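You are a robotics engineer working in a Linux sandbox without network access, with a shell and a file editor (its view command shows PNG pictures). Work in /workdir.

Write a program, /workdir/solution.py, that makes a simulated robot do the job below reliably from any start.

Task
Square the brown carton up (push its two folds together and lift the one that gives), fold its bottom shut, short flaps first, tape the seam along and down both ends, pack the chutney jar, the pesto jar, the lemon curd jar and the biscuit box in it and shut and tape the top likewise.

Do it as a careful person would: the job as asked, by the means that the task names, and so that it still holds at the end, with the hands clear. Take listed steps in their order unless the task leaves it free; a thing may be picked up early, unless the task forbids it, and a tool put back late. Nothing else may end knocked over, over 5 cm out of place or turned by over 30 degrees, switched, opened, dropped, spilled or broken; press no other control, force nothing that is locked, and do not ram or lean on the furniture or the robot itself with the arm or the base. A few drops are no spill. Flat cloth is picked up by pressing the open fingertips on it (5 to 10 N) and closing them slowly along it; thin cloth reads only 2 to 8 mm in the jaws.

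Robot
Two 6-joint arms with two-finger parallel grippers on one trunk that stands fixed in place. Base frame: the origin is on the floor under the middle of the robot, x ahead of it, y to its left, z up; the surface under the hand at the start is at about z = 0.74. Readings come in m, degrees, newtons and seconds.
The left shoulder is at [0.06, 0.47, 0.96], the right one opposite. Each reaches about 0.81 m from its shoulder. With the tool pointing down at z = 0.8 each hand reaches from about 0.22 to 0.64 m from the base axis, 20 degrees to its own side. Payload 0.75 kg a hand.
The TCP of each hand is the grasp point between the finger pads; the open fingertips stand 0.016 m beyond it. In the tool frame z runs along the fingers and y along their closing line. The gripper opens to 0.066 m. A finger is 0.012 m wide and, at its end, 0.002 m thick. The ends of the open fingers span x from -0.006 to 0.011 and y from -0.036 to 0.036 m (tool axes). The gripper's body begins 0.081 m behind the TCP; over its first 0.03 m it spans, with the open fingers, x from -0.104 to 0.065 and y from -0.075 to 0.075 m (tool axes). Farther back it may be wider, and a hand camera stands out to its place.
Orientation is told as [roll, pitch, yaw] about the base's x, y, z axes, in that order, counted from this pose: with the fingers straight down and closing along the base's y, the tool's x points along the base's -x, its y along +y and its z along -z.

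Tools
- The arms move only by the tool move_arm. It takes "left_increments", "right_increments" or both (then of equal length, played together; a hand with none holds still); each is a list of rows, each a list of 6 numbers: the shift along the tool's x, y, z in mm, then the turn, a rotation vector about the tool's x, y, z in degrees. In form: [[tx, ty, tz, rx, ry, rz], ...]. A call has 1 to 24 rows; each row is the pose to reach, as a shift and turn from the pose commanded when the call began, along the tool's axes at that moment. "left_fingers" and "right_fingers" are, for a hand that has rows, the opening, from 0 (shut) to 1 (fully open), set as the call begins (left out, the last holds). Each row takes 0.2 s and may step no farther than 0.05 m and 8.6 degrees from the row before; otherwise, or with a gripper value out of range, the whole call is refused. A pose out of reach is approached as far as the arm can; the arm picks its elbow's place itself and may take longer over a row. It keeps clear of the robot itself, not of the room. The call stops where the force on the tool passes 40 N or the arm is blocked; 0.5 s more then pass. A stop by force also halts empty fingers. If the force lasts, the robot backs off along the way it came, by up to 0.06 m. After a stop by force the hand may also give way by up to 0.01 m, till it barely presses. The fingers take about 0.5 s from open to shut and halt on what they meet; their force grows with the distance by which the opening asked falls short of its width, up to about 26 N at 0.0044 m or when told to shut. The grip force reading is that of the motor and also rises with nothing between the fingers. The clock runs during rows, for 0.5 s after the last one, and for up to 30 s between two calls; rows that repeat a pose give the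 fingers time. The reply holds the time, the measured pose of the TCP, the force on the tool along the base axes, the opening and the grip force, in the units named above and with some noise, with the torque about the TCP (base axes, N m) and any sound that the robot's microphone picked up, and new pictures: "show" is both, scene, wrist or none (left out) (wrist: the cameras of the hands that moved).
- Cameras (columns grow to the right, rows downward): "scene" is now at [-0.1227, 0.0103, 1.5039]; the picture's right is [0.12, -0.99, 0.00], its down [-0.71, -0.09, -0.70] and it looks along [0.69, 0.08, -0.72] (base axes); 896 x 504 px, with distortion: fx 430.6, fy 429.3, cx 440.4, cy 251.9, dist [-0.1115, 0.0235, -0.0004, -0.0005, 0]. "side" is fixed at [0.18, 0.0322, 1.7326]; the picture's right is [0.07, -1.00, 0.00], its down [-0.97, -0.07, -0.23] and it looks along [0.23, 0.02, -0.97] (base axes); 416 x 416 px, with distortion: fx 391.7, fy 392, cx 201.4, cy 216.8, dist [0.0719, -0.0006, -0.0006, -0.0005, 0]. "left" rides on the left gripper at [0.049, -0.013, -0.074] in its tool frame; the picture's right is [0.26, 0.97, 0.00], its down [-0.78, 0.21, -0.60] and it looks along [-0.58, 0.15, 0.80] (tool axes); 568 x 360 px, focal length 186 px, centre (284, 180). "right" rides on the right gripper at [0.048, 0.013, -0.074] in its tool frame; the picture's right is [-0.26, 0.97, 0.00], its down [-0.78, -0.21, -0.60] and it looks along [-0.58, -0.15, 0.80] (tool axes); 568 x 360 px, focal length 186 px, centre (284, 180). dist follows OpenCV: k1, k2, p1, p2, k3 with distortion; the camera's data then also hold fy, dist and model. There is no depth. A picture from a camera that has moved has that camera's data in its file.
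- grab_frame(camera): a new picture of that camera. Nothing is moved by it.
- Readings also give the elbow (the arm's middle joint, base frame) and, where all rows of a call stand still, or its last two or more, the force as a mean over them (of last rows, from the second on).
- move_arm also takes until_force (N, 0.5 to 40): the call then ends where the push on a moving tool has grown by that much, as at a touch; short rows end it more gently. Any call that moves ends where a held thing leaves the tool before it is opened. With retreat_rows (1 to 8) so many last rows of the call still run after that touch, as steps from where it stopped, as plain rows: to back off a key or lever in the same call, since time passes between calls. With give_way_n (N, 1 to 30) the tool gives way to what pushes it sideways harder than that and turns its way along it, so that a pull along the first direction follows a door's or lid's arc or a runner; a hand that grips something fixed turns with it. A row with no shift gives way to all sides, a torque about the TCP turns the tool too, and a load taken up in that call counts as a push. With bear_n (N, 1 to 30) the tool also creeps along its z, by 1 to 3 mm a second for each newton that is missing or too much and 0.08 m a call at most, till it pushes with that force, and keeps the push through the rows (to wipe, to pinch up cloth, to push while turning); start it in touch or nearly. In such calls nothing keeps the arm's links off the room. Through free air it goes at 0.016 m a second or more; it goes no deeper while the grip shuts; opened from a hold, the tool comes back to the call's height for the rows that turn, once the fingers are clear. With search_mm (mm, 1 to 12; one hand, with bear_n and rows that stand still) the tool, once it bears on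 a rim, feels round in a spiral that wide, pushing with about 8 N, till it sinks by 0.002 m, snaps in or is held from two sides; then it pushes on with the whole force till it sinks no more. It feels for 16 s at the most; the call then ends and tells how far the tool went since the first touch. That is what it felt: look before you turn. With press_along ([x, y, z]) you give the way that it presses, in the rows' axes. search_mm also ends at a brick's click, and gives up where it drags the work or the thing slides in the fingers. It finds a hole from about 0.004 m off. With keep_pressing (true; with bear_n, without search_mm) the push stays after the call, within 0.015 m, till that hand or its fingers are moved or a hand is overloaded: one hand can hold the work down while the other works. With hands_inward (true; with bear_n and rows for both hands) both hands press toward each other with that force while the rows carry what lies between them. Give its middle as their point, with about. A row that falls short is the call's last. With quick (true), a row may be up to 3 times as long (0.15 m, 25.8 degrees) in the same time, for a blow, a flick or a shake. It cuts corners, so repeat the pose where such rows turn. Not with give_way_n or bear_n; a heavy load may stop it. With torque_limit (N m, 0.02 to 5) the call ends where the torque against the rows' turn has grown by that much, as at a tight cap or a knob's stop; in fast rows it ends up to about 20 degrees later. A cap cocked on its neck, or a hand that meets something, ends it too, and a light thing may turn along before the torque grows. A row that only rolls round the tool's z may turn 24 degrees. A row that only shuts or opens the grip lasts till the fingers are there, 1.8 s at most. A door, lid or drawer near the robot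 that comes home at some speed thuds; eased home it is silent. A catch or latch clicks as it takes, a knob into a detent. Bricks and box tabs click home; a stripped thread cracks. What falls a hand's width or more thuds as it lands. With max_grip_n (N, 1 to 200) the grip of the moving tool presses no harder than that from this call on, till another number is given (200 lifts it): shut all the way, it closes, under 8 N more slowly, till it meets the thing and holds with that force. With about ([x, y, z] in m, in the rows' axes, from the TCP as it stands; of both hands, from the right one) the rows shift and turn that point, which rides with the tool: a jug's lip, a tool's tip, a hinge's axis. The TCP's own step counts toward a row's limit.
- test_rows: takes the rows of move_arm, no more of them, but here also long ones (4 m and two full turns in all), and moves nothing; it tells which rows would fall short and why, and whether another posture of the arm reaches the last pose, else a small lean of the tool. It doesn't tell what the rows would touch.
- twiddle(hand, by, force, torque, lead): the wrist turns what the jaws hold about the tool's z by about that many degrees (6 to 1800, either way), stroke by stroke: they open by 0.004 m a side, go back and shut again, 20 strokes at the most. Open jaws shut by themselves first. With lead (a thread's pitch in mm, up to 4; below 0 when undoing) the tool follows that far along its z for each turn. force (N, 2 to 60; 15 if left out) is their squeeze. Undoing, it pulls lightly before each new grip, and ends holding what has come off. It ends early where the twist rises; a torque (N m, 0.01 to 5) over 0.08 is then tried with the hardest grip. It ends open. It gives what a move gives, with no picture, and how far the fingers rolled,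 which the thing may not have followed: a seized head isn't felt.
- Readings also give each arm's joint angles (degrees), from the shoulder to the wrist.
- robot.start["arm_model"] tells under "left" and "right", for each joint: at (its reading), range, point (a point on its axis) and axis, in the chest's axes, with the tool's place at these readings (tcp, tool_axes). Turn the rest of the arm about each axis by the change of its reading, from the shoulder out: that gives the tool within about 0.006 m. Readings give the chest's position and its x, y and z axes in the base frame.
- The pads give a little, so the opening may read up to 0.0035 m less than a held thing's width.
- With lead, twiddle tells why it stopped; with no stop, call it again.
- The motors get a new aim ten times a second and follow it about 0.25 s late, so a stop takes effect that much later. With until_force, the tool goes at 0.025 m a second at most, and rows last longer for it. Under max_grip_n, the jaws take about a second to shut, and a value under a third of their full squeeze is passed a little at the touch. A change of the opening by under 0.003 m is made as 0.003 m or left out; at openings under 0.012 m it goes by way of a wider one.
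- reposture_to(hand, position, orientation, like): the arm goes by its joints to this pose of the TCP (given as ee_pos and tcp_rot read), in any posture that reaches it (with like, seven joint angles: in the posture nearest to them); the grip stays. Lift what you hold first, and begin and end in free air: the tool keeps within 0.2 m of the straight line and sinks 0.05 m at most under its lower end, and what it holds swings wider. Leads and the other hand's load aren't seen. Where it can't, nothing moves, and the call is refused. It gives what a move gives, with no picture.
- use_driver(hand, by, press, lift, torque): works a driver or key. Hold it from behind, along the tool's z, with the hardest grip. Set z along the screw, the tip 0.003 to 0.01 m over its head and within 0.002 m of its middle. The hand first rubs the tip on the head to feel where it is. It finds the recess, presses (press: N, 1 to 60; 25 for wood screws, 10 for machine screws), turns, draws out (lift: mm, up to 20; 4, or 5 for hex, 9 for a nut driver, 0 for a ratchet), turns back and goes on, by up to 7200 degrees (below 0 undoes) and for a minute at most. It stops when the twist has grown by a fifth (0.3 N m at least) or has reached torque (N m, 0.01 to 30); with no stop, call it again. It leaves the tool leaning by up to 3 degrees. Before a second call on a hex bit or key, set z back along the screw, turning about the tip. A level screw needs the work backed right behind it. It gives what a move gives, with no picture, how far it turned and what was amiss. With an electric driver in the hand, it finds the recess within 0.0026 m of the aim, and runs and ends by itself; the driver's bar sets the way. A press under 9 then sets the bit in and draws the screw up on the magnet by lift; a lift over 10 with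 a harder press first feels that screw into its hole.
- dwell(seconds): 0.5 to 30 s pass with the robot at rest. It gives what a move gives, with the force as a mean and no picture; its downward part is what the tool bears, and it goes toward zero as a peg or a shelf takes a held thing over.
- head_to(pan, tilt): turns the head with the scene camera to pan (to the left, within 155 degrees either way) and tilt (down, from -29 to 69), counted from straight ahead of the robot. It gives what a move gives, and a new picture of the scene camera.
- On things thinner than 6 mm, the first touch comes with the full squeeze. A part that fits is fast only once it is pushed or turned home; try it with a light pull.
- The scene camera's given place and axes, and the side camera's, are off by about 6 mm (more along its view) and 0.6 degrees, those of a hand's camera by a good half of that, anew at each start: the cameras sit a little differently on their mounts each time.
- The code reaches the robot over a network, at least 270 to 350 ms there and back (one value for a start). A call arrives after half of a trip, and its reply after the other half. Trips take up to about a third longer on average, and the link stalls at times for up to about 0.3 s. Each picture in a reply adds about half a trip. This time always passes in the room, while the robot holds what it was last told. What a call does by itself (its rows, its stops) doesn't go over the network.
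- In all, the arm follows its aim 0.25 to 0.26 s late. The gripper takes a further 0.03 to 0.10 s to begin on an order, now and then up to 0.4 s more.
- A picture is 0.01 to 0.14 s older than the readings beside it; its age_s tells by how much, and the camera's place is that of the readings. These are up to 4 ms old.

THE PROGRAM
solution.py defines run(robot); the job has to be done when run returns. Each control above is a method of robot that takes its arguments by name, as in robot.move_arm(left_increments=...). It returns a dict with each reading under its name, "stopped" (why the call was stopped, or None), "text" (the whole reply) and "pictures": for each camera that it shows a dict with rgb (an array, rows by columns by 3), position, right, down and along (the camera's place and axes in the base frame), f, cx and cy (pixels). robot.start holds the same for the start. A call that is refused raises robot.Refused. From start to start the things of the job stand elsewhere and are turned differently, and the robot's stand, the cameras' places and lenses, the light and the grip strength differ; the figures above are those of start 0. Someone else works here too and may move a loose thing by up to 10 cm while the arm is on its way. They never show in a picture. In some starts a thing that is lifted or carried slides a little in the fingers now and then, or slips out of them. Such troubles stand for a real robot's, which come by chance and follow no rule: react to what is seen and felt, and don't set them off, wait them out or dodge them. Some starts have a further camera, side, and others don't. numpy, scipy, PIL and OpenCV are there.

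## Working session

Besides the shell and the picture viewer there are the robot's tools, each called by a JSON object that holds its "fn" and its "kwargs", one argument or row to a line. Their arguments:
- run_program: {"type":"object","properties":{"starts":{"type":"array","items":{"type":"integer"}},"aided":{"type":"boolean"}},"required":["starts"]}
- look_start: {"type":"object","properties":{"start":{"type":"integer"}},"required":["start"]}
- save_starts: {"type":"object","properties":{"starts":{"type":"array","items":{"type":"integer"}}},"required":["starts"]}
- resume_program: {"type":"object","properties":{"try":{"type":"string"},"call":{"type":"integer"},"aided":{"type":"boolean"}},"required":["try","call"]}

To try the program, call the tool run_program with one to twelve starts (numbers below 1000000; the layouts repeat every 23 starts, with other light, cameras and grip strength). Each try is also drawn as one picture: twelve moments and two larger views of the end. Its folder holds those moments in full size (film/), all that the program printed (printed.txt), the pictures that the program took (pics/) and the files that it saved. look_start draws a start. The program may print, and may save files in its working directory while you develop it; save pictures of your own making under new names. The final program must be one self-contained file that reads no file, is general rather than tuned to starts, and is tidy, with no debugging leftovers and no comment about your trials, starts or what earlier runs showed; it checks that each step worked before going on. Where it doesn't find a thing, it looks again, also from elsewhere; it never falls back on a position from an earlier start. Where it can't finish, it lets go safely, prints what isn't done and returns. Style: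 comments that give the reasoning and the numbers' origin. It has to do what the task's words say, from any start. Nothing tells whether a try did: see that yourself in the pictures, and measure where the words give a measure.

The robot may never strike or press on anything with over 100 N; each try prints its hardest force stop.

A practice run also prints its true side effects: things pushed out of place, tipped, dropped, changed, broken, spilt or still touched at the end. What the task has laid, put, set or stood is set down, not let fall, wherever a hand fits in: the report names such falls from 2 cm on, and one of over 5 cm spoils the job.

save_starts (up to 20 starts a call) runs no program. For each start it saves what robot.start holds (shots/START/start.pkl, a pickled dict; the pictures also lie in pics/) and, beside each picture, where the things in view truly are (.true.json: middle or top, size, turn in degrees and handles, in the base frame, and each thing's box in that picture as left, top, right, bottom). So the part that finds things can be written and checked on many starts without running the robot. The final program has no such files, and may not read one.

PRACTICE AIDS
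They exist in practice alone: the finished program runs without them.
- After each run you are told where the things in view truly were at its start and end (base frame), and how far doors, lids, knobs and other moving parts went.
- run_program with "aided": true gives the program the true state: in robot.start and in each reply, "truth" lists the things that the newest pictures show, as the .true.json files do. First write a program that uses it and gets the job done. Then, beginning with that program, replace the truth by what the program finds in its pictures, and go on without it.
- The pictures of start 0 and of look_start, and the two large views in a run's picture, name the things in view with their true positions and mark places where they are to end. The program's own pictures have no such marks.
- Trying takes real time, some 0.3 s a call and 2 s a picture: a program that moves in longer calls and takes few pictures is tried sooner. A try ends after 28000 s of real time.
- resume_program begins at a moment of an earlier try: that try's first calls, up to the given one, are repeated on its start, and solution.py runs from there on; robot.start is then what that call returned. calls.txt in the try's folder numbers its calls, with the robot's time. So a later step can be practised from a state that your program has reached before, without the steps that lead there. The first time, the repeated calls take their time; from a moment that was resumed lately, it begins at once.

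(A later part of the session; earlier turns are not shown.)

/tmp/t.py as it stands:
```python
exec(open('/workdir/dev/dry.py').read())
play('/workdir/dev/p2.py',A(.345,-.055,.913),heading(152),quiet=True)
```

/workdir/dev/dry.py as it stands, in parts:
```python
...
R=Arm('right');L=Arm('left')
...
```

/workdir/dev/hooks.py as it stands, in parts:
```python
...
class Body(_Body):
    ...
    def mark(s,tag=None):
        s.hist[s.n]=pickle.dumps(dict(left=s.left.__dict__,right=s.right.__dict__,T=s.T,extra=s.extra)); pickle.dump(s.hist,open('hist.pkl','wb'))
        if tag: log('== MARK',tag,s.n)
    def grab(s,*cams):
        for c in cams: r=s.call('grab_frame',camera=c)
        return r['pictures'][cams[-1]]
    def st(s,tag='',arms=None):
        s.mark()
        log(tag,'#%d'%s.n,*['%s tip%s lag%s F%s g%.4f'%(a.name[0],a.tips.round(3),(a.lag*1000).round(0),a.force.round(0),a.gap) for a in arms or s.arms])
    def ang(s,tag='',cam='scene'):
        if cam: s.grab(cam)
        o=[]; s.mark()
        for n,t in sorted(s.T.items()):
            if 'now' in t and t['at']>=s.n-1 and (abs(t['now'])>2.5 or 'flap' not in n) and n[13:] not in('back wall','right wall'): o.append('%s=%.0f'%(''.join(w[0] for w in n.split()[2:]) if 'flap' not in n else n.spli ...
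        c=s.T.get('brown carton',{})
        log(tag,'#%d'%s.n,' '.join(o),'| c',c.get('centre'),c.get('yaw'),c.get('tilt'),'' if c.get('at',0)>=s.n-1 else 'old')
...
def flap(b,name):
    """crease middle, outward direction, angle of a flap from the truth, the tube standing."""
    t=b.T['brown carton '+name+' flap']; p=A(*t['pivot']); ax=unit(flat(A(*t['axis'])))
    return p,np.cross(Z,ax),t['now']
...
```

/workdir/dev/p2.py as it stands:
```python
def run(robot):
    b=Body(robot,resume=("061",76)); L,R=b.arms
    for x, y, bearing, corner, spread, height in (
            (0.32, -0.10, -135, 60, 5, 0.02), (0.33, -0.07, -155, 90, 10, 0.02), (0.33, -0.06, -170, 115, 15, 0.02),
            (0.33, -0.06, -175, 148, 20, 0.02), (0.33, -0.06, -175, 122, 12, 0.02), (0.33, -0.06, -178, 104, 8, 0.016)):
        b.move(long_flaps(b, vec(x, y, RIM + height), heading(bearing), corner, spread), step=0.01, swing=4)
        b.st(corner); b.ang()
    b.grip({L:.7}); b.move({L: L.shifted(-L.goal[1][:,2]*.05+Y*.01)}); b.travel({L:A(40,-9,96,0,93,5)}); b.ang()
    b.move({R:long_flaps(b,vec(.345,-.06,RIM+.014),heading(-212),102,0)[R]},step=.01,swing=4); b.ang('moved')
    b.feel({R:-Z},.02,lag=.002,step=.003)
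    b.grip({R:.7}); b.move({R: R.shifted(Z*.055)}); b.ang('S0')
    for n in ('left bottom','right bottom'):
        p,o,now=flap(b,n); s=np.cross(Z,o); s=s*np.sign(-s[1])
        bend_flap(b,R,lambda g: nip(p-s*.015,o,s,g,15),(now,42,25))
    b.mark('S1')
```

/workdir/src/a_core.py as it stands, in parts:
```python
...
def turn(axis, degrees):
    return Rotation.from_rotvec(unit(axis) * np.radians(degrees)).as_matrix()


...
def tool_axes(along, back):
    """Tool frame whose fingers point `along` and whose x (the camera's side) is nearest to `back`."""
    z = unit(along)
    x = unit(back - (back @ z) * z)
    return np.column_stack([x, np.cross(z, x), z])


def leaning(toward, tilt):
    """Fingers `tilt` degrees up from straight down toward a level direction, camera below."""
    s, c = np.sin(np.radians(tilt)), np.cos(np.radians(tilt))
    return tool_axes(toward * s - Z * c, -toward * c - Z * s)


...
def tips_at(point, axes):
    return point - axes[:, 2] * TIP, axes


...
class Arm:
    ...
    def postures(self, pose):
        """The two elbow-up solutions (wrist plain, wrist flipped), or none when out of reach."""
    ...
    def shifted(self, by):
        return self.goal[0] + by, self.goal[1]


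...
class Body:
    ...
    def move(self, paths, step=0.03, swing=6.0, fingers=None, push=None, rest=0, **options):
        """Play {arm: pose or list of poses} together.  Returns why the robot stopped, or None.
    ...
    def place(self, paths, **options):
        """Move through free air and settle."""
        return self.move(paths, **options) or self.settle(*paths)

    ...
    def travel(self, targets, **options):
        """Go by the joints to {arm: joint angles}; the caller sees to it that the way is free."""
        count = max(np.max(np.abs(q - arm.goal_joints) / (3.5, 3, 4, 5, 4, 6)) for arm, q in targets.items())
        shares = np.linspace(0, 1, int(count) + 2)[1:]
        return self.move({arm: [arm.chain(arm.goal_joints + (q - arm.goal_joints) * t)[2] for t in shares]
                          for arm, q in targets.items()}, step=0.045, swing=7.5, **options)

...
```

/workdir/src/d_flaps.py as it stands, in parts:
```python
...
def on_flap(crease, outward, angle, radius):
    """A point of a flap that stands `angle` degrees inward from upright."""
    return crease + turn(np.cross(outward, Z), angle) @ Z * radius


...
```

```bash
cd /workdir && ./L && python3 dev/mont.py last scene 1.0 4 280,100,700,450 -8:
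```

```text
/workdir/runs/062_start0/ 04:05
60 #77 l tip[0.33  0.003 0.965] lag[-3.  0.  4.] F[  9. -18.   1.] g0.0027 r tip[ 0.326 -0.185  0.971] lag[ 1. -4. -2.] F[-6. -3. -2.] g0.0025
 #78 frB=-6 lw=50 | c [0.303, -0.022, 0.88] -133.0 93 
90 #79 l tip[0.34  0.024 0.965] lag[-8. -4.  3.] F[  9. -12.   0.] g0.0027 r tip[ 0.345 -0.153  0.968] lag[1. 1. 0.] F[-7. -6. -1.] g0.0025
 #80 baB=-5 frB=-9 lw=78 | c [0.305, 0.009, 0.88] -153.0 93 
115 #81 l tip[0.332 0.022 0.964] lag[-7. -4.  4.] F[ 8. -8. -0.] g0.0032 r tip[ 0.355 -0.139  0.965] lag[-1.  5.  3.] F[-2. -2.  2.] g0.0027
 #82 baB=-8 frB=-11 lw=103 | c [0.293, 0.016, 0.878] -168.0 93 
148 #83 l tip[ 0.314 -0.002  0.963] lag[-11.  -9.   3.] F[ 6. -3. -0.] g0.0036 r tip[ 0.389 -0.12   0.965] lag[-11.  12.   2.] F[ -6. -10.  -1.] g0.0034
 #84 baB=-8 frB=-14 lw=135 | c [0.275, -0.005, 0.878] -175.0 93 
122 #85 l tip[0.328 0.014 0.965] lag[-4. -4.  3.] F[-7. 11. -4.] g0.0032 r tip[ 0.36  -0.133  0.967] lag[-4.  4.  2.] F[7. 6. 0.] g0.0027
 #86 baB=-5 frB=-8 lw=114 | c [0.289, 0.015, 0.88] -175.0 93 
104 #87 l tip[0.352 0.022 0.962] lag[-3. -4.  2.] F[-7. 11. -4.] g0.0027 r tip[ 0.333 -0.139  0.964] lag[-2.  2.  1.] F[6. 6. 0.] g0.0025
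 #88 baB=-4 frB=-7 lw=96 | c [0.314, 0.025, 0.877] -178.0 93 
 #92 baB=-4 lw=83 | c [0.339, 0.027, 0.877] -176.0 93 
moved #94 lw=82 | c [0.397, 0.009, 0.869] 151.0 90 
S0 #99 lw=82 | c [0.397, 0.011, 0.866] 150.0 90 
pinched #103 r tip[ 0.45  -0.088  0.949] lag[-1. -1. -2.] F[-7. -6.  0.] g0.0025
 #104 lw=82 | c [0.392, 0.011, 0.867] 152.0 90 
bent #105 r tip[ 0.431 -0.076  0.94 ] lag[-1.  0. -2.] F[1. 0. 3.] g0.0027
 #106 frB=-4 leB=39 lw=82 | c [0.388, 0.014, 0.867] 152.0 90 
bent #107 r tip[ 0.436 -0.077  0.945] lag[ 0. -3. -2.] F[ 0.  2. -4.] g0.0025
 #108 leB=25 lw=82 | c [0.388, 0.016, 0.868] 153.0 90 
left #111 leB=17 lw=82 | c [0.388, 0.016, 0.866] 154.0 90 
pinched #115 r tip[0.264 0.012 0.947] lag[-2. -1.  0.] F[-1. -4.  1.] g0.0025
 #116 leB=17 lw=82 | c [0.384, 0.023, 0.867] 155.0 90 
bent #117 r tip[ 0.284 -0.001  0.946] lag[-2. -1. -8.] F[-1. -0.  8.] g0.0025
 #118 baB=-5 leB=17 lw=80 riB=38 | c [0.384, 0.021, 0.866] 157.0 90 
bent #119 r tip[0.277 0.003 0.949] lag[-3. -1. -5.] F[-0. -1. -4.] g0.0025
 #120 leB=17 lw=81 riB=21 | c [0.385, 0.022, 0.867] 157.0 90 
left #123 leB=17 lw=81 riB=17 | c [0.385, 0.023, 0.866] 157.0 90 
== MARK S1 123
/workdir/runs/062_start0 8 (1680, 700)
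```

View /workdir/v/m.png

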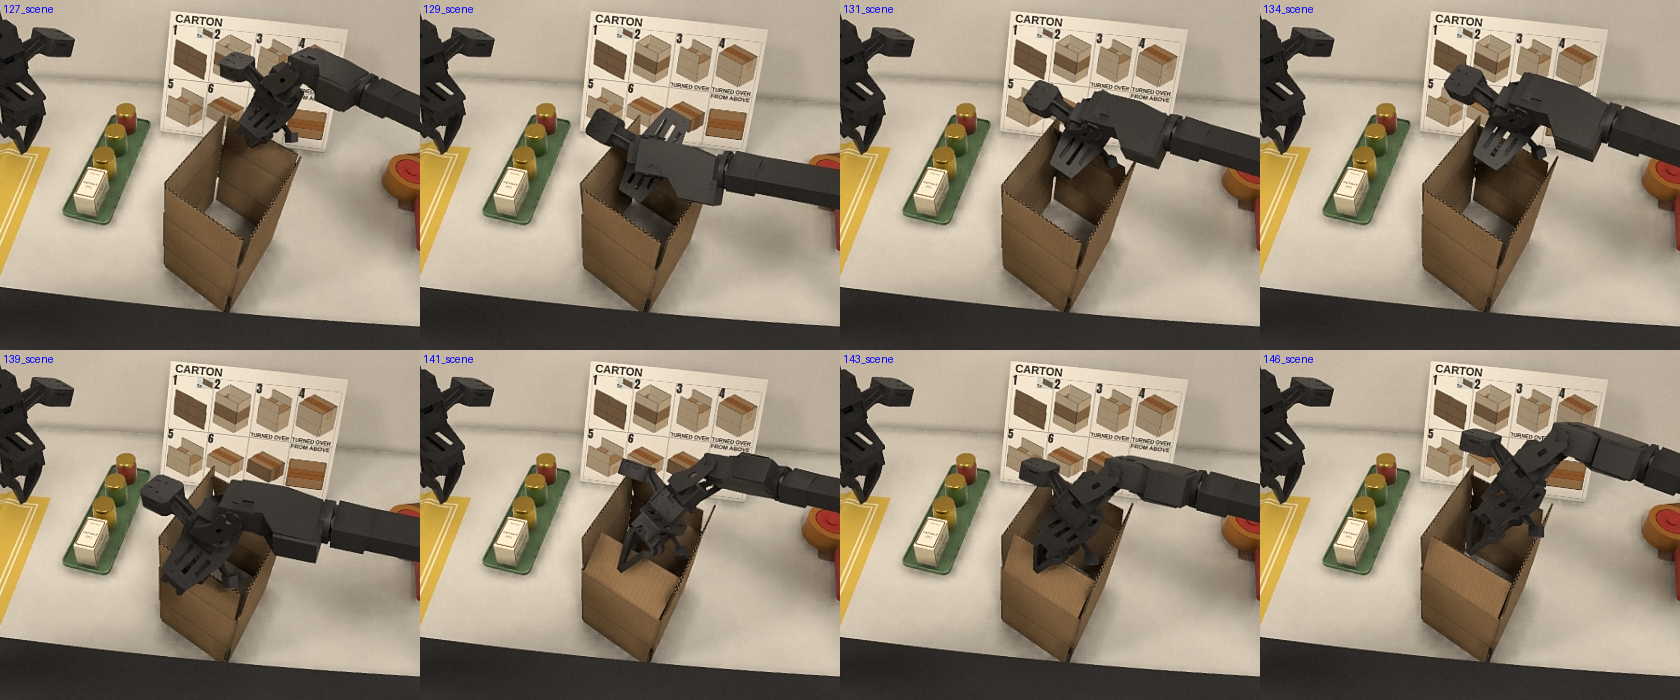

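```bash
cd /workdir && cat dev/p3.py; echo ------; cat dev/p4.py; echo -----; cat dev/dry.py dev/t.py; cat dev/gun0.py
```

```text
def run(robot):
    b=Body(robot,resume=("060",154)); L,R=b.arms
    b.move({a:(a.pose[0]-Z*.006,a.goal[1]) for a in b.arms}); b.ang()
    b.move({L:L.shifted(Z*.06+heading(129)*.025)},fingers={L:0}); b.ang()
    N,a,_=flap(b,'right bottom'); p,o,now=flap(b,'front bottom'); a=np.cross(Z,o); 
    H=lambda g,r=.002: nip(p+a*.055,o,a,g,28,r)
    b.move({L:H(-16,.105)},fingers={L:1}); b.settle(L)
    b.move({L:H(-16,.05)},step=.015); b.st(); b.ang()
    b.move({L:H(-16,.02)},step=.01); b.st(); b.ang()
    b.move({L:H(-16,0)},step=.01); b.st(); b.ang()
    b.grip({L:0}); b.st('pinch'); b.ang(); b.grab('left')
    for g in (-5,5,15,25,35,45,25):
        b.move({L:H(g)},step=.01,swing=4); b.st(g); b.ang()
        if L.gap>.012: break
    b.grip({L:.5}); b.ang(); b.move({L:L.shifted(-L.goal[1][:,2]*.1)}); b.ang('D')
------
def endon(crease,outward,end,angle,tilt,radius=.045,inset=.03,flip=1):
    f=turn(np.cross(outward,Z),angle)@Z
    ax=tool_axes(-f*np.cos(np.radians(tilt))-end*np.sin(np.radians(tilt)),-f*flip)
    return tips_at(crease+end*(.1-inset)+f*radius,ax)
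def run(robot):
    b=Body(robot,resume=("057",164)); L,R=b.arms
    b.move({R:(R.pose[0]-Z*.008,R.goal[1])})
    for n,fl in(('back',-1),('front',-1)):
        p,o,now=flap(b,n+' bottom'); a=flap(b,'right bottom')[1]
        P=lambda g,**k: endon(p,o,a,g,60,flip=fl,**k)
        pt,ax=P(now)
        b.travel({L:L.postures((pt-ax[:,2]*.075,ax))[0]},fingers={L:.8})
        b.place({L:(pt,ax)},step=.015); b.grip({L:0}); b.st('pinch'); b.ang()
        for g in (-10,5,20,35,50,62,72):
            b.move({L:P(g)},step=.01,swing=4); b.st(g); b.ang()
            if np.linalg.norm(L.lag)>.02: break
        b.move({L:P(50)},step=.01,swing=4)
        b.grip({L:.6}); b.ang('open'); b.move({L:L.shifted(-L.goal[1][:,2]*.07)}); b.ang('free')
-----
import glob
for f in sorted(glob.glob('/workdir/src/*.py')): exec(open(f).read())
np.set_printoptions(precision=3,suppress=True,linewidth=200)
A=vec
def jp(q): return ' '.join('%5.0f'%x for x in q) if q is not None else 'none'
def dry(arm,q,poses,show=3):
    cur=arm.chain(q)[2]; k=0; worst=(999,999,0)
    for p in poses:
        n=int(max(np.linalg.norm(p[0]-cur[0])/.03,np.linalg.norm(rotvec(cur[1].T@p[1]))/6))+1
        for s in between(cur,p,n):
            q2=arm.nearest(s,q)
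            if q2 is None: print('unreachable',s[0]); return None
            worst=(min(worst[0],room(q2)),min(worst[1],abs(q2[4])),max(worst[2],np.abs(q2-q).max())); q=q2; k+=1
            if show and k%show==0: print('  ',jp(q),s[0])
        cur=p
    print('end',jp(q),'room %.0f minq5 %.0f maxstep %.0f'%worst); return q
def low(arm,q):
    p,R=arm.chain(q)[2]
    pts=[A(0,y,.016) for y in(-.036,.036)]+[A(x,y,z) for x,y,z in((0,.075,-.085),(0,-.075,-.085),(-.104,0,-.085),(-.104,0,-.125),(.065,0,-.08))]
    P=np.array([p+R@t for t in pts]); return P[P[:,2].argmin()]
def jdry(arm,q0,q1):
    for t in np.linspace(0,1,7): q=q0+(q1-q0)*t; print('  ',jp(q),arm.chain(q)[2][0],'low',low(arm,q))
R=Arm('right');L=Arm('left')
class Fake(Body):
    """Plays a routine offline and reports the joints."""
    def __init__(s,ql,qr,quiet=False):
        s.left,s.right=s.arms=L,R; s.quiet=quiet; s.worst={}; s.T={}; s.n=0
        for a,q in((L,ql),(R,qr)): a.joints=A(*q); a.pose=a.chain(a.joints)[2]; a.gap=.0035; a.force=np.zeros(3); a.take_stock()
        s.tr={L:[],R:[]}
        for a in s.arms:
            def aim(pose,fade=True,a=a,f=Arm.aim):
                q0=a.goal_joints; r=f(a,pose,fade); s.tr[a].append((a.goal_joints,np.abs(a.goal_joints-q0).max())); return r
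            a.aim=aim
    def send(s,rows,fingers=None,**o):
        for a in rows:
            a.pose=a.goal; a.joints=a.goal_joints; a.sent=rows[a][-1]; t=s.tr[a]; s.tr[a]=[]
            if not t: continue
            w=min(room(q) for q,_ in t),min(abs(q[4]) for q,_ in t),max(d for _,d in t),min(np.hypot(*(a.chain(q)[1]-a.shoulder)[:2]) for q,_ in t),min(low(a,q)[2] for q,_ in t)
            bad=w[0]<8 or w[1]<20 or w[2]>15 or w[3]<.14
            if (bad or not s.quiet) and len(t)>1: print(a.name[0],jp(a.joints),a.tips,'room %.0f q5 %.0f step %.0f rad %.2f low %.3f'%w,'<<<<' if bad else '')
    def call(s,*a,**k): return {}
    def feel(s,ways,*a,**k): return list(ways)
    def st(s,*a,**k): pass
    def ang(s,*a,**k): pass
    def mark(s,*a,**k): pass
    def grab(s,*a,**k): pass
def dump(*a): pass
log=print
def fake_from(run,n,quiet=False):
    import pickle
    H=pickle.load(open(glob.glob('/workdir/runs/%s*/hist.pkl'%run)[0],'rb')); st=pickle.loads(H[n])
    b=Fake(st['left']['goal_joints'],st['right']['goal_joints'],quiet); b.T=st['T']; b.extra=st['extra']; return b
def play(f,M=None,a=None,quiet=False):
    """dry-run an experiment file; M,a override the truth's carton pose."""
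    import re
    src=open(f).read(); m=re.search(r'resume=\("(\d+)",(\d+)\)',src); g=globals()
    h=open('/workdir/dev/hooks.py').read(); exec(h[h.index('def flat_frame'):].replace('def dump','def dump_'),g)
    if M is not None:
        def flap(b,n):
            s=np.cross(Z,a); o={'left':-a,'right':a,'back':s,'front':-s}[n.split()[0]]
            return M+o*(.1017 if abs(o@a)>.5 else .0767)+Z*.004*(abs(o@a)<.5),o,0 if abs(o@a)>.5 else -28
        g['flap']=flap
    g['BB']=fake_from(m[1],int(m[2]),quiet)
    exec(re.sub(r'Body\(robot,resume=\("\d+",\d+\)\)','BB',src),g); g['run'](None)
def scan(tag,arm,poses):
    q=None; o=[]
    for p in poses:
        q2=(arm.postures(p) or [None])[0] if q is None else arm.nearest(p,q)
        o.append(jp(q2)); q=q2 if q2 is not None else q
    print(tag,arm.name[0],' |'.join(o))
import sys
exec(open('/workdir/dev/dry.py').read())
play(sys.argv[1],quiet=len(sys.argv)<3)
al=np.radians(47)
eT=A(np.cos(al),0,np.sin(al)); nT=A(0,-1,0); G=np.column_stack([eT,nT,np.cross(eT,nT)])
ROLLER=G@A(.194,-.0325,.013)
def gunpose(P,T,phi):
    zg=np.cross(Z,T); e=-(T*np.cos(np.radians(phi))+Z*np.sin(np.radians(phi))); R=np.column_stack([e,np.cross(zg,e),zg])@G.T
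    return P-R@ROLLER,R
def gun(b,cam='side'):
    b.grab(cam); t=b.T.get('red tape gun'); R=b.right
    d=R.pose[1].T@(A(*t['centre'])-A(*t['handles'][0]))
    log('   gun',t['centre'],t['yaw'],t['tilt'],t['foot_top_z'],'ang %.1f'%np.degrees(np.arctan2(d[2],d[0])),'c in tool',(R.pose[1].T@(t['centre']-R.pose[0])).round(3),'old' if t['at']<b.n else '',{k:v for k,v in t.items() if k not in('name','centre','yaw','tilt','foot_top_z','handles','at','size','box')})
```

```bash
cd /workdir && ls runs/057_start0 | head -20; cat dev/p1r.py; echo ----; cat dev/p1.py; ./L 057 | tail -40; cat mk.sh L
```

```text
calls.txt
film
film.png
hist.pkl
log.txt
pics
printed.txt
solution.py
def run(robot):
    b=Body(robot,resume=("050",69)); L,R=b.arms
    o,u,v=cframe(b); p,ax,_=hinge(b,'front bottom')
    bend_square(b,p,u); dump(b,'bottom'); b.grab('side')
----
def run(robot):
    b=Body(robot); o,u,v=flat_frame(b.T); L,R=b.arms
    drag_flat(b,o,u); b.ang('dragged')
    o,u,v=cframe(b); r=square_up(b,o,u,0); b.ang('squared')
    if not r or b.T['brown carton left wall']['now']<70: return
    o,u,v=cframe(b); stand_tube(b,o,u); b.mark('standing')
/workdir/runs/057_start0/ 04:08
 #147 l tip[0.271 0.019 0.947] lag[ 1. -0.  3.] F[-2.  6. -0.] g0.0000 r tip[ 0.37  -0.049  0.96 ] lag[0. 0. 0.] F[ 2.  2. -1.] g0.0659
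 #148 baB=-25 frB=-31 leB=51 lw=87 riB=50 | c [0.368, 0.032, 0.866] 158.0 90 
55 #149 l tip[0.283 0.01  0.936] lag[ 3.  2. -1.] F[-2.  7.  2.] g0.0000 r tip[ 0.361 -0.044  0.947] lag[-3.  2. -0.] F[10. 11.  2.] g0.0659
 #150 baB=-25 frB=-31 leB=57 lw=85 riB=60 | c [0.371, 0.03, 0.866] 158.0 90 
70 #151 l tip[0.288 0.006 0.931] lag[ 3.  4. -5.] F[-2.  0.  5.] g0.0000 r tip[ 0.356 -0.041  0.936] lag[-5.  2. -3.] F[ 7. 10.  3.] g0.0659
 #152 baB=-25 frB=-31 leB=68 lw=84 riB=69 | c [0.374, 0.027, 0.866] 159.0 90 
80 #153 l tip[0.289 0.005 0.925] lag[ 3.  4. -7.] F[-3. -1. 11.] g0.0000 r tip[ 0.354 -0.041  0.928] lag[-5.  2. -3.] F[ 8. 10.  4.] g0.0659
 #154 baB=-25 frB=-31 leB=77 lw=84 riB=78 | c [0.374, 0.027, 0.866] 158.0 90 
88 #155 l tip[0.29  0.005 0.924] lag[  2.   4. -11.] F[-5.  2. 16.] g0.0000 r tip[ 0.355 -0.041  0.925] lag[-8.  3. -8.] F[6. 3. 8.] g0.0653
 #156 baB=-29 frB=-31 leB=79 lw=84 riB=80 | c [0.374, 0.027, 0.866] 158.0 90 
78 #157 l tip[0.289 0.007 0.925] lag[ 2.  3. -5.] F[-2. -0. -3.] g0.0000 r tip[ 0.353 -0.041  0.932] lag[-5.  3. -5.] F[ 0. -2. -3.] g0.0659
 #158 baB=-25 frB=-31 leB=73 lw=85 riB=78 | c [0.373, 0.027, 0.866] 158.0 90 
88 #159 l tip[0.29  0.006 0.924] lag[  2.   4. -11.] F[-2. -0. 13.] g0.0000 r tip[ 0.354 -0.04   0.927] lag[ -7.   3. -10.] F[3. 0. 7.] g0.0653
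 #160 baB=-29 frB=-31 leB=78 lw=84 riB=80 | c [0.374, 0.027, 0.866] 158.0 90 
shift #161 l tip[0.29  0.005 0.924] lag[  2.   4. -11.] F[-1. -1. 13.] g0.0000 r tip[ 0.354 -0.041  0.926] lag[-16.   8.  -9.] F[10.  8.  6.] g0.0651
 #162 baB=-29 frB=-31 leB=78 lw=85 riB=81 | c [0.374, 0.026, 0.866] 158.0 90 
straddle #163 l tip[0.236 0.034 0.967] lag[ 3. -0.  1.] F[ 2. -8. -0.] g0.0000 r tip[ 0.345 -0.035  0.926] lag[-7.  2. -9.] F[7. 8. 4.] g0.0655
 #164 baB=-26 frB=-31 leB=78 lw=85 riB=81 | c [0.362, 0.032, 0.866] 159.0 90 
#!/bin/bash
cd /workdir; cat src/*.py dev/hooks.py "$@" > solution.py; python3 -m py_compile solution.py
#!/bin/bash
d=$(ls -dt /workdir/runs/*/ | head -1); [ -n "$1" ] && d=$(ls -d /workdir/runs/$1*/|head -1); echo $d $(date +%H:%M); cut -c1-${W:-190} $d/log.txt
```

```bash
cd /workdir && sed -n '/^def run/,$p' runs/057_start0/solution.py; echo; sed -n '/^def run/,$p' runs/060_start0/solution.py
```

```text
def run(robot):
    b=Body(robot,resume=("054",143)); L,R=b.arms
    N,a,_=flap(b,'right bottom'); F,_,_=flap(b,'left bottom'); s=np.cross(Z,a)
    down=turn(Z,-4)@tool_axes(-Z,s)
    def right(g,r): return tips_at(on_flap(F,-a,g,r)+Z*.002+a*.0345,down)
    def left(g,r=.042): return prod(N-s*.03,a,g,40,r)
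    b.move({L:left(20,.07),R:R.shifted(-Z*.015)},fingers={R:1})
    b.move({R:(right(35,.055)[0]+Z*.015,down)})
    b.place({L:left(35),R:right(35,.055)},step=.015); b.st(); b.ang()
    for g,r in ((55,.055),(70,.055),(80,.056),(88,.057),(78,.057),(88,.057)):
        b.move({L:left(g+8),R:right(g,r)},step=.01); b.st(g); b.ang()
    b.move({R:right(88,.0672)},step=.01); b.st('shift'); b.ang()
    b.move({L:[left(60),(left(60)[0]+a*.05+Z*.03,left(60)[1])]}); b.st('straddle'); b.ang()
    b.grab('right')

def run(robot):
    b=Body(robot,resume=("059",128)); L,R=b.arms
    p,o,now=flap(b,'right bottom'); s=np.cross(Z,o)
    bend_flap(b,R,lambda g: nip(p-s*.025,o,s,g,22),(now,42,25))
    b.mark('S1')
    N,a,_=flap(b,'right bottom'); F,_,_=flap(b,'left bottom'); s=np.cross(Z,a)
    P=lambda g,r=.056,l=27: {L:prod(N,a,g,l,a,r),R:prod(F,-a,g,l,s,r)}
    b.move({R:P(5,.095,15)[R]},fingers={R:0,L:0})
    b.travel({L:L.postures(P(5,.1)[L])[0]})
    b.place(P(8),step=.015)
    for g in (30,50,70,85,96):
        b.move(P(g),step=.01); b.st(g); b.ang()
    b.mark('S2')
```

```bash
cd /workdir
cat > dev/q1.py <<'E'
def frame(b):
    N=flap(b,'right bottom')[0]; F=flap(b,'left bottom')[0]; a=flap(b,'back bottom')[1]; a=np.cross(a,Z)
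    return (N+F)/2,a,np.cross(Z,a)
def run(robot):
    b=Body(robot,resume=("062",123)); L,R=b.arms
    M,a,s=frame(b); N=M+a*.1017; F=M-a*.1017
    down=turn(Z,-4)@tool_axes(-Z,s)
    def right(g,r): return tips_at(on_flap(F,-a,g,r)+Z*.002+a*.0345,down)
    def left(g,r=.05): return tips_at(on_flap(N,a,g,r)+turn(np.cross(a,Z),g)@a*.005,leaning(-a,40))
    b.move({R:(right(5,.058)[0]+Z*.045,down)},fingers={R:1,L:0})
    b.travel({L:L.postures((left(0,.06)[0]+Z*.03+a*.01,left(0)[1]))[0]})
    b.place({L:left(8),R:right(8,.058)},step=.015); b.st(); b.ang()
    for g,r in ((25,.058),(45,.058),(60,.058),(75,.058),(88,.058)):
        b.move({L:left(min(g*1.2,94)),R:right(g,r)},step=.01); b.st(g); b.ang()
    b.grab('right'); b.mark('S2')
E
python3 dev/t.py dev/q1.py v && ./mk.sh dev/q1.py
```

```text
r    50    41    33     0   106   -13 [ 0.402 -0.067  1.018] room 20 q5 74 step 12 rad 0.46 low 0.983 
l    40    -9    96     0    93     5 [0.299 0.27  1.066] room 33 q5 93 step 0 rad 0.31 low 1.066 
l    83    13    91   -40    61    76 [0.237 0.003 1.003] room 35 q5 61 step 5 rad 0.32 low 1.003 
l    81    17    93   -42    55    79 [ 0.253 -0.004  0.963] room 53 q5 55 step 2 rad 0.42 low 0.963 
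r    50    37    48     0    95   -13 [ 0.399 -0.066  0.972] room 23 q5 95 step 5 rad 0.53 low 0.972 
l    79    19    91   -42    53    77 [ 0.27  -0.011  0.959] room 51 q5 53 step 1 rad 0.43 low 0.959 
r    52    36    52     0    93   -11 [ 0.384 -0.06   0.968] room 32 q5 93 step 2 rad 0.52 low 0.968 
l    77    21    90   -42    52    76 [ 0.285 -0.018  0.946] room 49 q5 52 step 1 rad 0.44 low 0.946 
r    53    34    56     0    90   -10 [ 0.369 -0.053  0.956] room 34 q5 90 step 2 rad 0.52 low 0.956 
l    76    23    89   -43    50    77 [ 0.293 -0.021  0.933] room 47 q5 50 step 1 rad 0.45 low 0.933 
r    54    34    59     0    87    -9 [ 0.36  -0.05   0.944] room 36 q5 87 step 2 rad 0.52 low 0.944 
l    76    25    90   -44    48    78 [ 0.297 -0.023  0.918] room 45 q5 48 step 1 rad 0.45 low 0.918 
r    55    34    62     0    84    -8 [ 0.355 -0.047  0.93 ] room 36 q5 84 step 1 rad 0.52 low 0.930 
l    76    25    90   -44    48    79 [ 0.297 -0.023  0.914] room 45 q5 48 step 0 rad 0.45 low 0.914 
r    55    34    64     0    82    -8 [ 0.353 -0.047  0.917] room 36 q5 82 step 1 rad 0.51 low 0.917 
```

{"fn": "resume_program", "kwargs": {
  "try": "062_start0",
  "call": 123,
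  "aided": true
}}

```text
start 0: the program ran to its end; ended at 192 s after 16 calls; force stops 0; side effects: carton left bottom is still touched; carton right bottom is still touched; picture: runs/063_start0/film.png
truly, at the start (base frame, m): brown carton middle [0.358, 0.006, 0.742], turned -72.0 degrees; chutney jar middle [0.684, 0.192, 0.778], turned 73.0 degrees; brown carton inside top [0.316, -0.008, 0.818], turned -72.0 degrees; pesto jar middle [0.605, 0.204, 0.778], turned 82.0 degrees; lemon curd jar middle [0.526, 0.217, 0.778], turned 91.0 degrees; biscuit box middle [0.447, 0.229, 0.774], turned 81.0 degrees; brown carton back bottom flap middle [0.319, -0.164, 0.751], turned to 0.0 degrees (shut 90.0, open 0.0); brown carton back wall middle [0.404, -0.137, 0.751], turned to 178.0 degrees (shut 90.0, open 0.0); brown carton front bottom flap middle [0.274, -0.021, 0.742], turned to 0.0 degrees (shut 90.0, open 0.0); brown carton left bottom flap middle [0.27, 0.004, 0.748], turned to 0.0 degrees (shut 90.0, open 0.0); brown carton left wall middle [0.351, 0.03, 0.748], turned to 2.0 degrees (shut 90.0, open 0.0); brown carton back top flap middle [0.488, -0.11, 0.751], turned to 0.0 degrees (shut 90.0, open 0.0); brown carton front top flap middle [0.443, 0.033, 0.742], turned to 0.0 degrees (shut 90.0, open 0.0); brown carton left top flap middle [0.432, 0.055, 0.748], turned to 0.0 degrees (shut 90.0, open 0.0); pantry tray middle [0.558, 0.212, 0.746], turned 81.0 degrees
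truly, at the end (base frame, m): brown carton middle [0.386, 0.021, 0.866], turned 157.0 degrees; chutney jar middle [0.684, 0.192, 0.778], turned 73.0 degrees; brown carton inside top [0.356, -0.05, 0.911], turned 157.0 degrees; pesto jar middle [0.605, 0.204, 0.778], turned 82.0 degrees; lemon curd jar middle [0.526, 0.217, 0.778], turned 91.0 degrees; biscuit box middle [0.447, 0.229, 0.774], turned 81.0 degrees; brown carton right bottom flap middle [0.293, -0.024, 0.919], turned to 81.4 degrees (shut 90.0, open 0.0); brown carton left bottom flap middle [0.412, -0.072, 0.92], turned to 79.3 degrees (shut 90.0, open 0.0); brown carton front bottom flap middle [0.386, 0.022, 0.955], turned to -1.9 degrees (shut 90.0, open 0.0); brown carton right wall middle [0.259, -0.008, 0.866], turned to 87.2 degrees (shut 90.0, open 0.0); brown carton back bottom flap middle [0.318, -0.119, 0.955], turned to -2.8 degrees (shut 90.0, open 0.0); brown carton back wall middle [0.319, -0.117, 0.866], turned to 92.8 degrees (shut 90.0, open 0.0); brown carton left wall middle [0.446, -0.089, 0.866], turned to 87.2 degrees (shut 90.0, open 0.0); brown carton right top flap middle [0.26, -0.008, 0.782], turned to 1.3 degrees (shut 90.0, open 0.0); brown carton front top flap middle [0.385, 0.02, 0.778], turned to 2.0 degrees (shut 90.0, open 0.0); brown carton back top flap middle [0.319, -0.117, 0.778], turned to 0.1 degrees (shut 90.0, open 0.0)
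truly, parts that move: brown carton back bottom flap turns from 90 (shut) to 0 (open) degrees: 0 at the start, -9.3 to 0 on the way, -2.8 at the end; brown carton back wall turns from 90 (shut) to 0 (open) degrees: 178 at the start, 45 to 178 on the way, 92.8 at the end; brown carton front bottom flap turns from 90 (shut) to 0 (open) degrees: 0 at the start, -14.1 to 2 on the way, -1.9 at the end; brown carton left bottom flap turns from 90 (shut) to 0 (open) degrees: 0 at the start, -1.4 to 79.3 on the way, 79.3 at the end; brown carton left wall turns from 90 (shut) to 0 (open) degrees: 2 at the start, 2 to 135 on the way, 87.2 at the end; brown carton back top flap turns from 90 (shut) to 0 (open) degrees: 0 at the start, -0.3 to 3.7 on the way, 0.1 at the end; brown carton front top flap turns from 90 (shut) to 0 (open) degrees: 0 at the start, 0 to 2 on the way, 2 at the end; brown carton left top flap turns from 90 (shut) to 0 (open) degrees: 0 at the start, -1.2 to 0 on the way, -1.1 at the end
```

```bash
cd /workdir && ./L && python3 dev/mont.py last scene 1.0 4 280,100,700,450 -6:
```

```text
/workdir/runs/063_start0/ 04:11
 #127 l tip[ 0.253 -0.005  0.962] lag[-0.  1.  1.] F[-2.  8. -1.] g0.0000 r tip[ 0.399 -0.067  0.972] lag[0. 1. 1.] F[ 4.  4. -1.] g0.0659
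 #128 leB=17 lw=81 riB=17 | c [0.385, 0.023, 0.866] 157.0 90 
25 #129 l tip[ 0.264 -0.014  0.96 ] lag[ 6.  2. -1.] F[-4.  9.  1.] g0.0000 r tip[ 0.391 -0.064  0.969] lag[-7.  4. -1.] F[12. 10.  3.] g0.0659
 #130 leB=24 lw=80 riB=24 | c [0.386, 0.02, 0.866] 157.0 90 
45 #131 l tip[ 0.275 -0.024  0.952] lag[11.  6. -5.] F[-7. 10.  4.] g0.0000 r tip[ 0.381 -0.061  0.963] lag[-12.   8.  -6.] F[10.  9.  6.] g0.0659
 #132 baB=-6 baT=3 frB=-4 leB=35 lw=80 riB=42 | c [0.385, 0.017, 0.866] 157.0 90 
60 #133 l tip[ 0.281 -0.03   0.944] lag[ 13.   8. -11.] F[-8. 10. 12.] g0.0000 r tip[ 0.373 -0.058  0.955] lag[-13.   8. -11.] F[9. 7. 8.] g0.0659
 #134 baB=-9 baT=4 frB=-6 leB=46 lw=81 riB=54 | c [0.384, 0.016, 0.866] 157.0 90 
75 #135 l tip[ 0.293 -0.03   0.935] lag[  4.   7. -17.] F[-4.  0. 18.] g0.0000 r tip[ 0.368 -0.057  0.94 ] lag[-13.   9. -10.] F[9. 6. 7.] g0.0659
 #136 baB=-6 frB=-4 leB=64 lw=86 riB=70 | c [0.385, 0.019, 0.866] 157.0 90 
88 #137 l tip[ 0.297 -0.029  0.928] lag[  0.   6. -13.] F[-2. -1. 12.] g0.0000 r tip[ 0.365 -0.054  0.925] lag[-11.   8.  -8.] F[ 4. -1.  7.] g0.0659
 #138 baB=-3 leB=79 lw=87 riB=81 | c [0.386, 0.021, 0.866] 157.0 90 
== MARK S2 139
/workdir/runs/063_start0 6 (1680, 700)
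```

View /workdir/v/m.png

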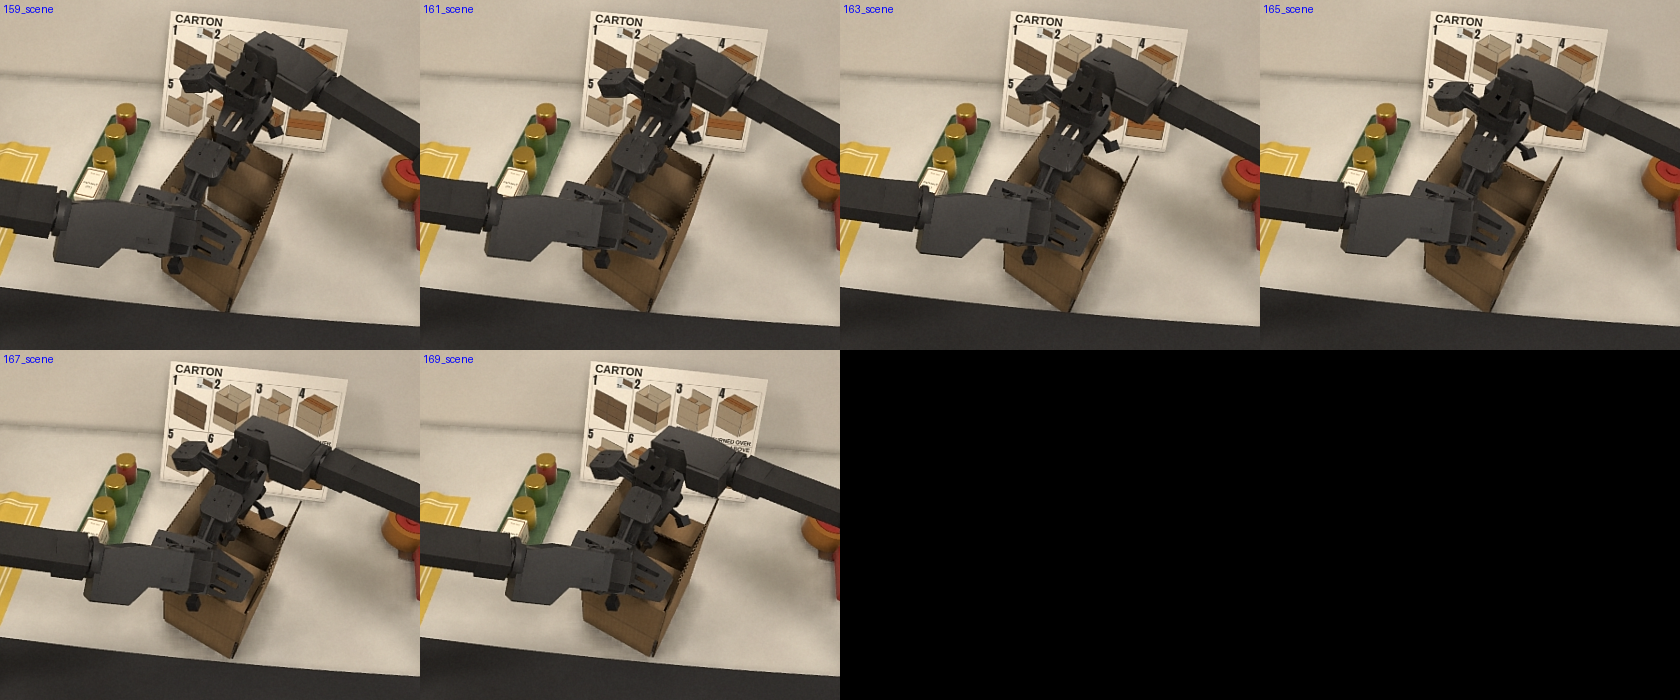

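```bash
cd /workdir && python3 dev/mont.py last right 2.0 1 0,0,568,360 -1:
```

```text
/workdir/runs/063_start0 1 (1136, 720)
```

View /workdir/v/m.png

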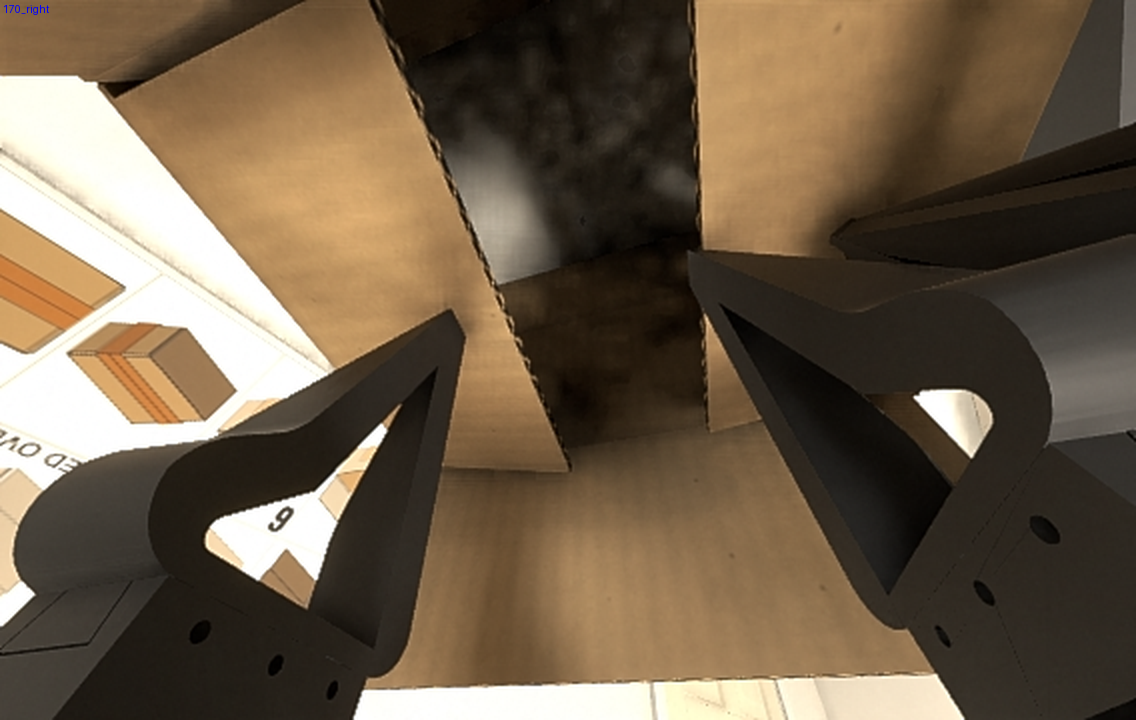

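```bash
cd /workdir && cat >> dev/hooks.py <<'E'
def frame(b,w='bottom'):
    N=flap(b,'right '+w)[0]; F=flap(b,'left '+w)[0]; a=np.cross(flap(b,'back '+w)[1],Z)
    return (N+F)/2,a,np.cross(Z,a)
E
cat > dev/q1.py <<'E'
def run(robot):
    b=Body(robot,resume=("063",138)); L,R=b.arms
    M,a,s=frame(b)
    for k in range(4):
        b.move({L:L.shifted(-Z*.006),R:R.shifted(-Z*.006)},step=.01); b.st(k); b.ang()
    b.grab('right'); b.mark('S2')
E
python3 dev/t.py dev/q1.py && ./mk.sh dev/q1.py
```

```text
(no output)
```

{"fn": "resume_program", "kwargs": {
  "try": "063_start0",
  "call": 138,
  "aided": true
}}

```text
start 0: the program ran to its end; ended at 198 s after 9 calls; force stops 0; side effects: carton left bottom is still touched; carton right bottom is still touched; picture: runs/064_start0/film.png
truly, at the start (base frame, m): brown carton middle [0.358, 0.006, 0.742], turned -72.0 degrees; chutney jar middle [0.684, 0.192, 0.778], turned 73.0 degrees; brown carton inside top [0.316, -0.008, 0.818], turned -72.0 degrees; pesto jar middle [0.605, 0.204, 0.778], turned 82.0 degrees; lemon curd jar middle [0.526, 0.217, 0.778], turned 91.0 degrees; biscuit box middle [0.447, 0.229, 0.774], turned 81.0 degrees; brown carton back bottom flap middle [0.319, -0.164, 0.751], turned to 0.0 degrees (shut 90.0, open 0.0); brown carton back wall middle [0.404, -0.137, 0.751], turned to 178.0 degrees (shut 90.0, open 0.0); brown carton front bottom flap middle [0.274, -0.021, 0.742], turned to 0.0 degrees (shut 90.0, open 0.0); brown carton left bottom flap middle [0.27, 0.004, 0.748], turned to 0.0 degrees (shut 90.0, open 0.0); brown carton left wall middle [0.351, 0.03, 0.748], turned to 2.0 degrees (shut 90.0, open 0.0); brown carton back top flap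 middle [0.488, -0.11, 0.751], turned to 0.0 degrees (shut 90.0, open 0.0); brown carton front top flap middle [0.443, 0.033, 0.742], turned to 0.0 degrees (shut 90.0, open 0.0); brown carton left top flap middle [0.432, 0.055, 0.748], turned to 0.0 degrees (shut 90.0, open 0.0); pantry tray middle [0.558, 0.212, 0.746], turned 81.0 degrees
truly, at the end (base frame, m): brown carton middle [0.382, 0.024, 0.866], turned 157.0 degrees; chutney jar middle [0.684, 0.192, 0.778], turned 73.0 degrees; brown carton inside top [0.352, -0.047, 0.911], turned 157.0 degrees; pesto jar middle [0.605, 0.204, 0.778], turned 82.0 degrees; lemon curd jar middle [0.526, 0.217, 0.778], turned 91.0 degrees; biscuit box middle [0.447, 0.229, 0.774], turned 81.0 degrees; brown carton right bottom flap middle [0.284, -0.019, 0.892], turned to 123.0 degrees (shut 90.0, open 0.0); brown carton right wall middle [0.255, -0.005, 0.866], turned to 87.3 degrees (shut 90.0, open 0.0); brown carton left bottom flap middle [0.409, -0.07, 0.902], turned to 106.8 degrees (shut 90.0, open 0.0); brown carton front bottom flap middle [0.382, 0.025, 0.955], turned to -1.4 degrees (shut 90.0, open 0.0); brown carton back wall middle [0.315, -0.115, 0.866], turned to 92.7 degrees (shut 90.0, open 0.0); brown carton back bottom flap middle [0.315, -0.116, 0.955], turned to -1.4 degrees (shut 90.0, open 0.0); brown carton left wall middle [0.442, -0.085, 0.866], turned to 87.3 degrees (shut 90.0, open 0.0); brown carton right top flap middle [0.256, -0.006, 0.782], turned to 1.3 degrees (shut 90.0, open 0.0); brown carton front top flap middle [0.381, 0.023, 0.778], turned to 1.8 degrees (shut 90.0, open 0.0); brown carton back top flap middle [0.315, -0.115, 0.778], turned to -0.1 degrees (shut 90.0, open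 0.0)
truly, parts that move: brown carton back bottom flap turns from 90 (shut) to 0 (open) degrees: 0 at the start, -9.3 to 0 on the way, -1.4 at the end; brown carton back wall turns from 90 (shut) to 0 (open) degrees: 178 at the start, 92.5 to 178 on the way, 92.7 at the end; brown carton front bottom flap turns from 90 (shut) to 0 (open) degrees: 0 at the start, -6.3 to 0 on the way, -1.4 at the end; brown carton left bottom flap turns from 90 (shut) to 0 (open) degrees: 0 at the start, 0 to 106.8 on the way, 106.8 at the end; brown carton left wall turns from 90 (shut) to 0 (open) degrees: 2 at the start, 2 to 87.5 on the way, 87.3 at the end; brown carton back top flap turns from 90 (shut) to 0 (open) degrees: 0 at the start, -0.2 to 3.7 on the way, -0.1 at the end; brown carton front top flap turns from 90 (shut) to 0 (open) degrees: 0 at the start, 0 to 2 on the way, 1.8 at the end; brown carton left top flap turns from 90 (shut) to 0 (open) degrees: 0 at the start, -1.1 to 0 on the way, -1.1 at the end
```

```bash
cd /workdir && ./L && python3 dev/mont.py last right 1.5 1 0,0,568,360 -1:
```

```text
/workdir/runs/064_start0/ 04:12
0 #139 l tip[ 0.298 -0.028  0.916] lag[-1.  5. -7.] F[ 0. -2.  6.] g0.0000 r tip[ 0.362 -0.053  0.911] lag[-9.  6. -0.] F[3. 0. 5.] g0.0659
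 #140 leB=92 lw=88 riB=100 | c [0.382, 0.023, 0.866] 157.0 90 
1 #141 l tip[ 0.301 -0.023  0.907] lag[-4.  0. -4.] F[ 2. -2.  6.] g0.0000 r tip[ 0.359 -0.05   0.908] lag[-6.  4. -3.] F[2. 0. 6.] g0.0659
 #142 leB=95 lw=87 riB=110 | c [0.382, 0.023, 0.866] 157.0 90 
2 #143 l tip[ 0.302 -0.023  0.901] lag[-4.  0. -4.] F[ 1. -1.  5.] g0.0000 r tip[ 0.359 -0.05   0.903] lag[-6.  3. -4.] F[ 2. -1.  7.] g0.0659
 #144 leB=101 lw=87 riB=116 | c [0.382, 0.024, 0.866] 157.0 90 
3 #145 l tip[ 0.302 -0.023  0.894] lag[-4.  0. -3.] F[-1. -1.  6.] g0.0000 r tip[ 0.357 -0.05   0.896] lag[-4.  3. -2.] F[3. 1. 7.] g0.0659
 #146 leB=107 lw=87 riB=122 | c [0.382, 0.024, 0.866] 157.0 90 
== MARK S2 147
/workdir/runs/064_start0 1 (852, 540)
```

View /workdir/v/m.png

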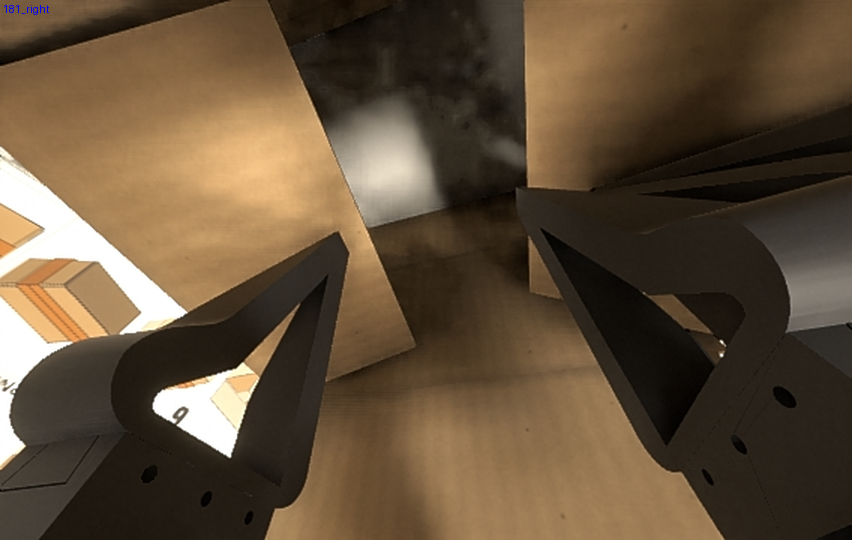

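```bash
cd /workdir
cat > dev/q1.py <<'E'
def run(robot):
    b=Body(robot,resume=("064",140)); L,R=b.arms
    M,a,s=frame(b); N=M+a*.1017; F=M-a*.1017
    down=turn(Z,-4)@tool_axes(-Z,s)
    def right(g,r): return tips_at(on_flap(F,-a,g,r)+Z*.002+a*.0345,turn(a,10)@down)
    def left(g,r,l): return tips_at(on_flap(N,a,g,r)+turn(np.cross(a,Z),g)@a*.005,leaning(-a,l))
    for g,r,l in ((100,.05,36),(112,.045,32),(124,.042,28),(136,.042,25),(146,.042,25)):
        b.move({L:left(g,r,l),R:right(g,r)},step=.01); b.st(g); b.ang()
    b.move({L:left(70,.045,36),R:right(70,.05)},step=.01); b.st(g); b.ang()
    b.move({L:L.shifted(Z*.08+a*.03),R:R.shifted(Z*.08)}); b.ang('free')
E
python3 dev/t.py dev/q1.py v && ./mk.sh dev/q1.py
```

```text
l    74    27    86   -37    49    72 [ 0.302 -0.026  0.909] room 43 q5 48 step 4 rad 0.46 low 0.909 
r    55    45    47    -2    98    -9 [ 0.366 -0.053  0.906] room 25 q5 89 step 9 rad 0.53 low 0.906 
l    74    27    85   -32    51    68 [ 0.296 -0.023  0.901] room 43 q5 50 step 3 rad 0.47 low 0.901 
r    54    46    48    -2    97    -9 [ 0.373 -0.056  0.898] room 24 q5 97 step 1 rad 0.55 low 0.898 
l    75    24    86   -36    52    70 [ 0.293 -0.022  0.933] room 42 q5 52 step 2 rad 0.46 low 0.890 
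r    54    45    42    -2   103    -9 [ 0.368 -0.054  0.932] room 23 q5 96 step 2 rad 0.55 low 0.888 Traceback (most recent call last):
  File "/workdir/dev/t.py", line 3, in <module>
    play(sys.argv[1],quiet=len(sys.argv)<3)
    ~~~~^^^^^^^^^^^^^^^^^^^^^^^^^^^^^^^^^^^
  File "<string>", line 64, in play
  File "<string>", line 10, in run
  File "<string>", line 232, in move
  File "<string>", line 32, in aim
  File "<string>", line 142, in aim
Failed: the right arm cannot reach [ 0.369 -0.051  1.028]
```

```bash
cd /workdir && sed -i 's/turn(a,10)/turn(a,-10)/' dev/q1.py && python3 dev/t.py dev/q1.py && ./mk.sh dev/q1.py
```

```text
(no output)
```

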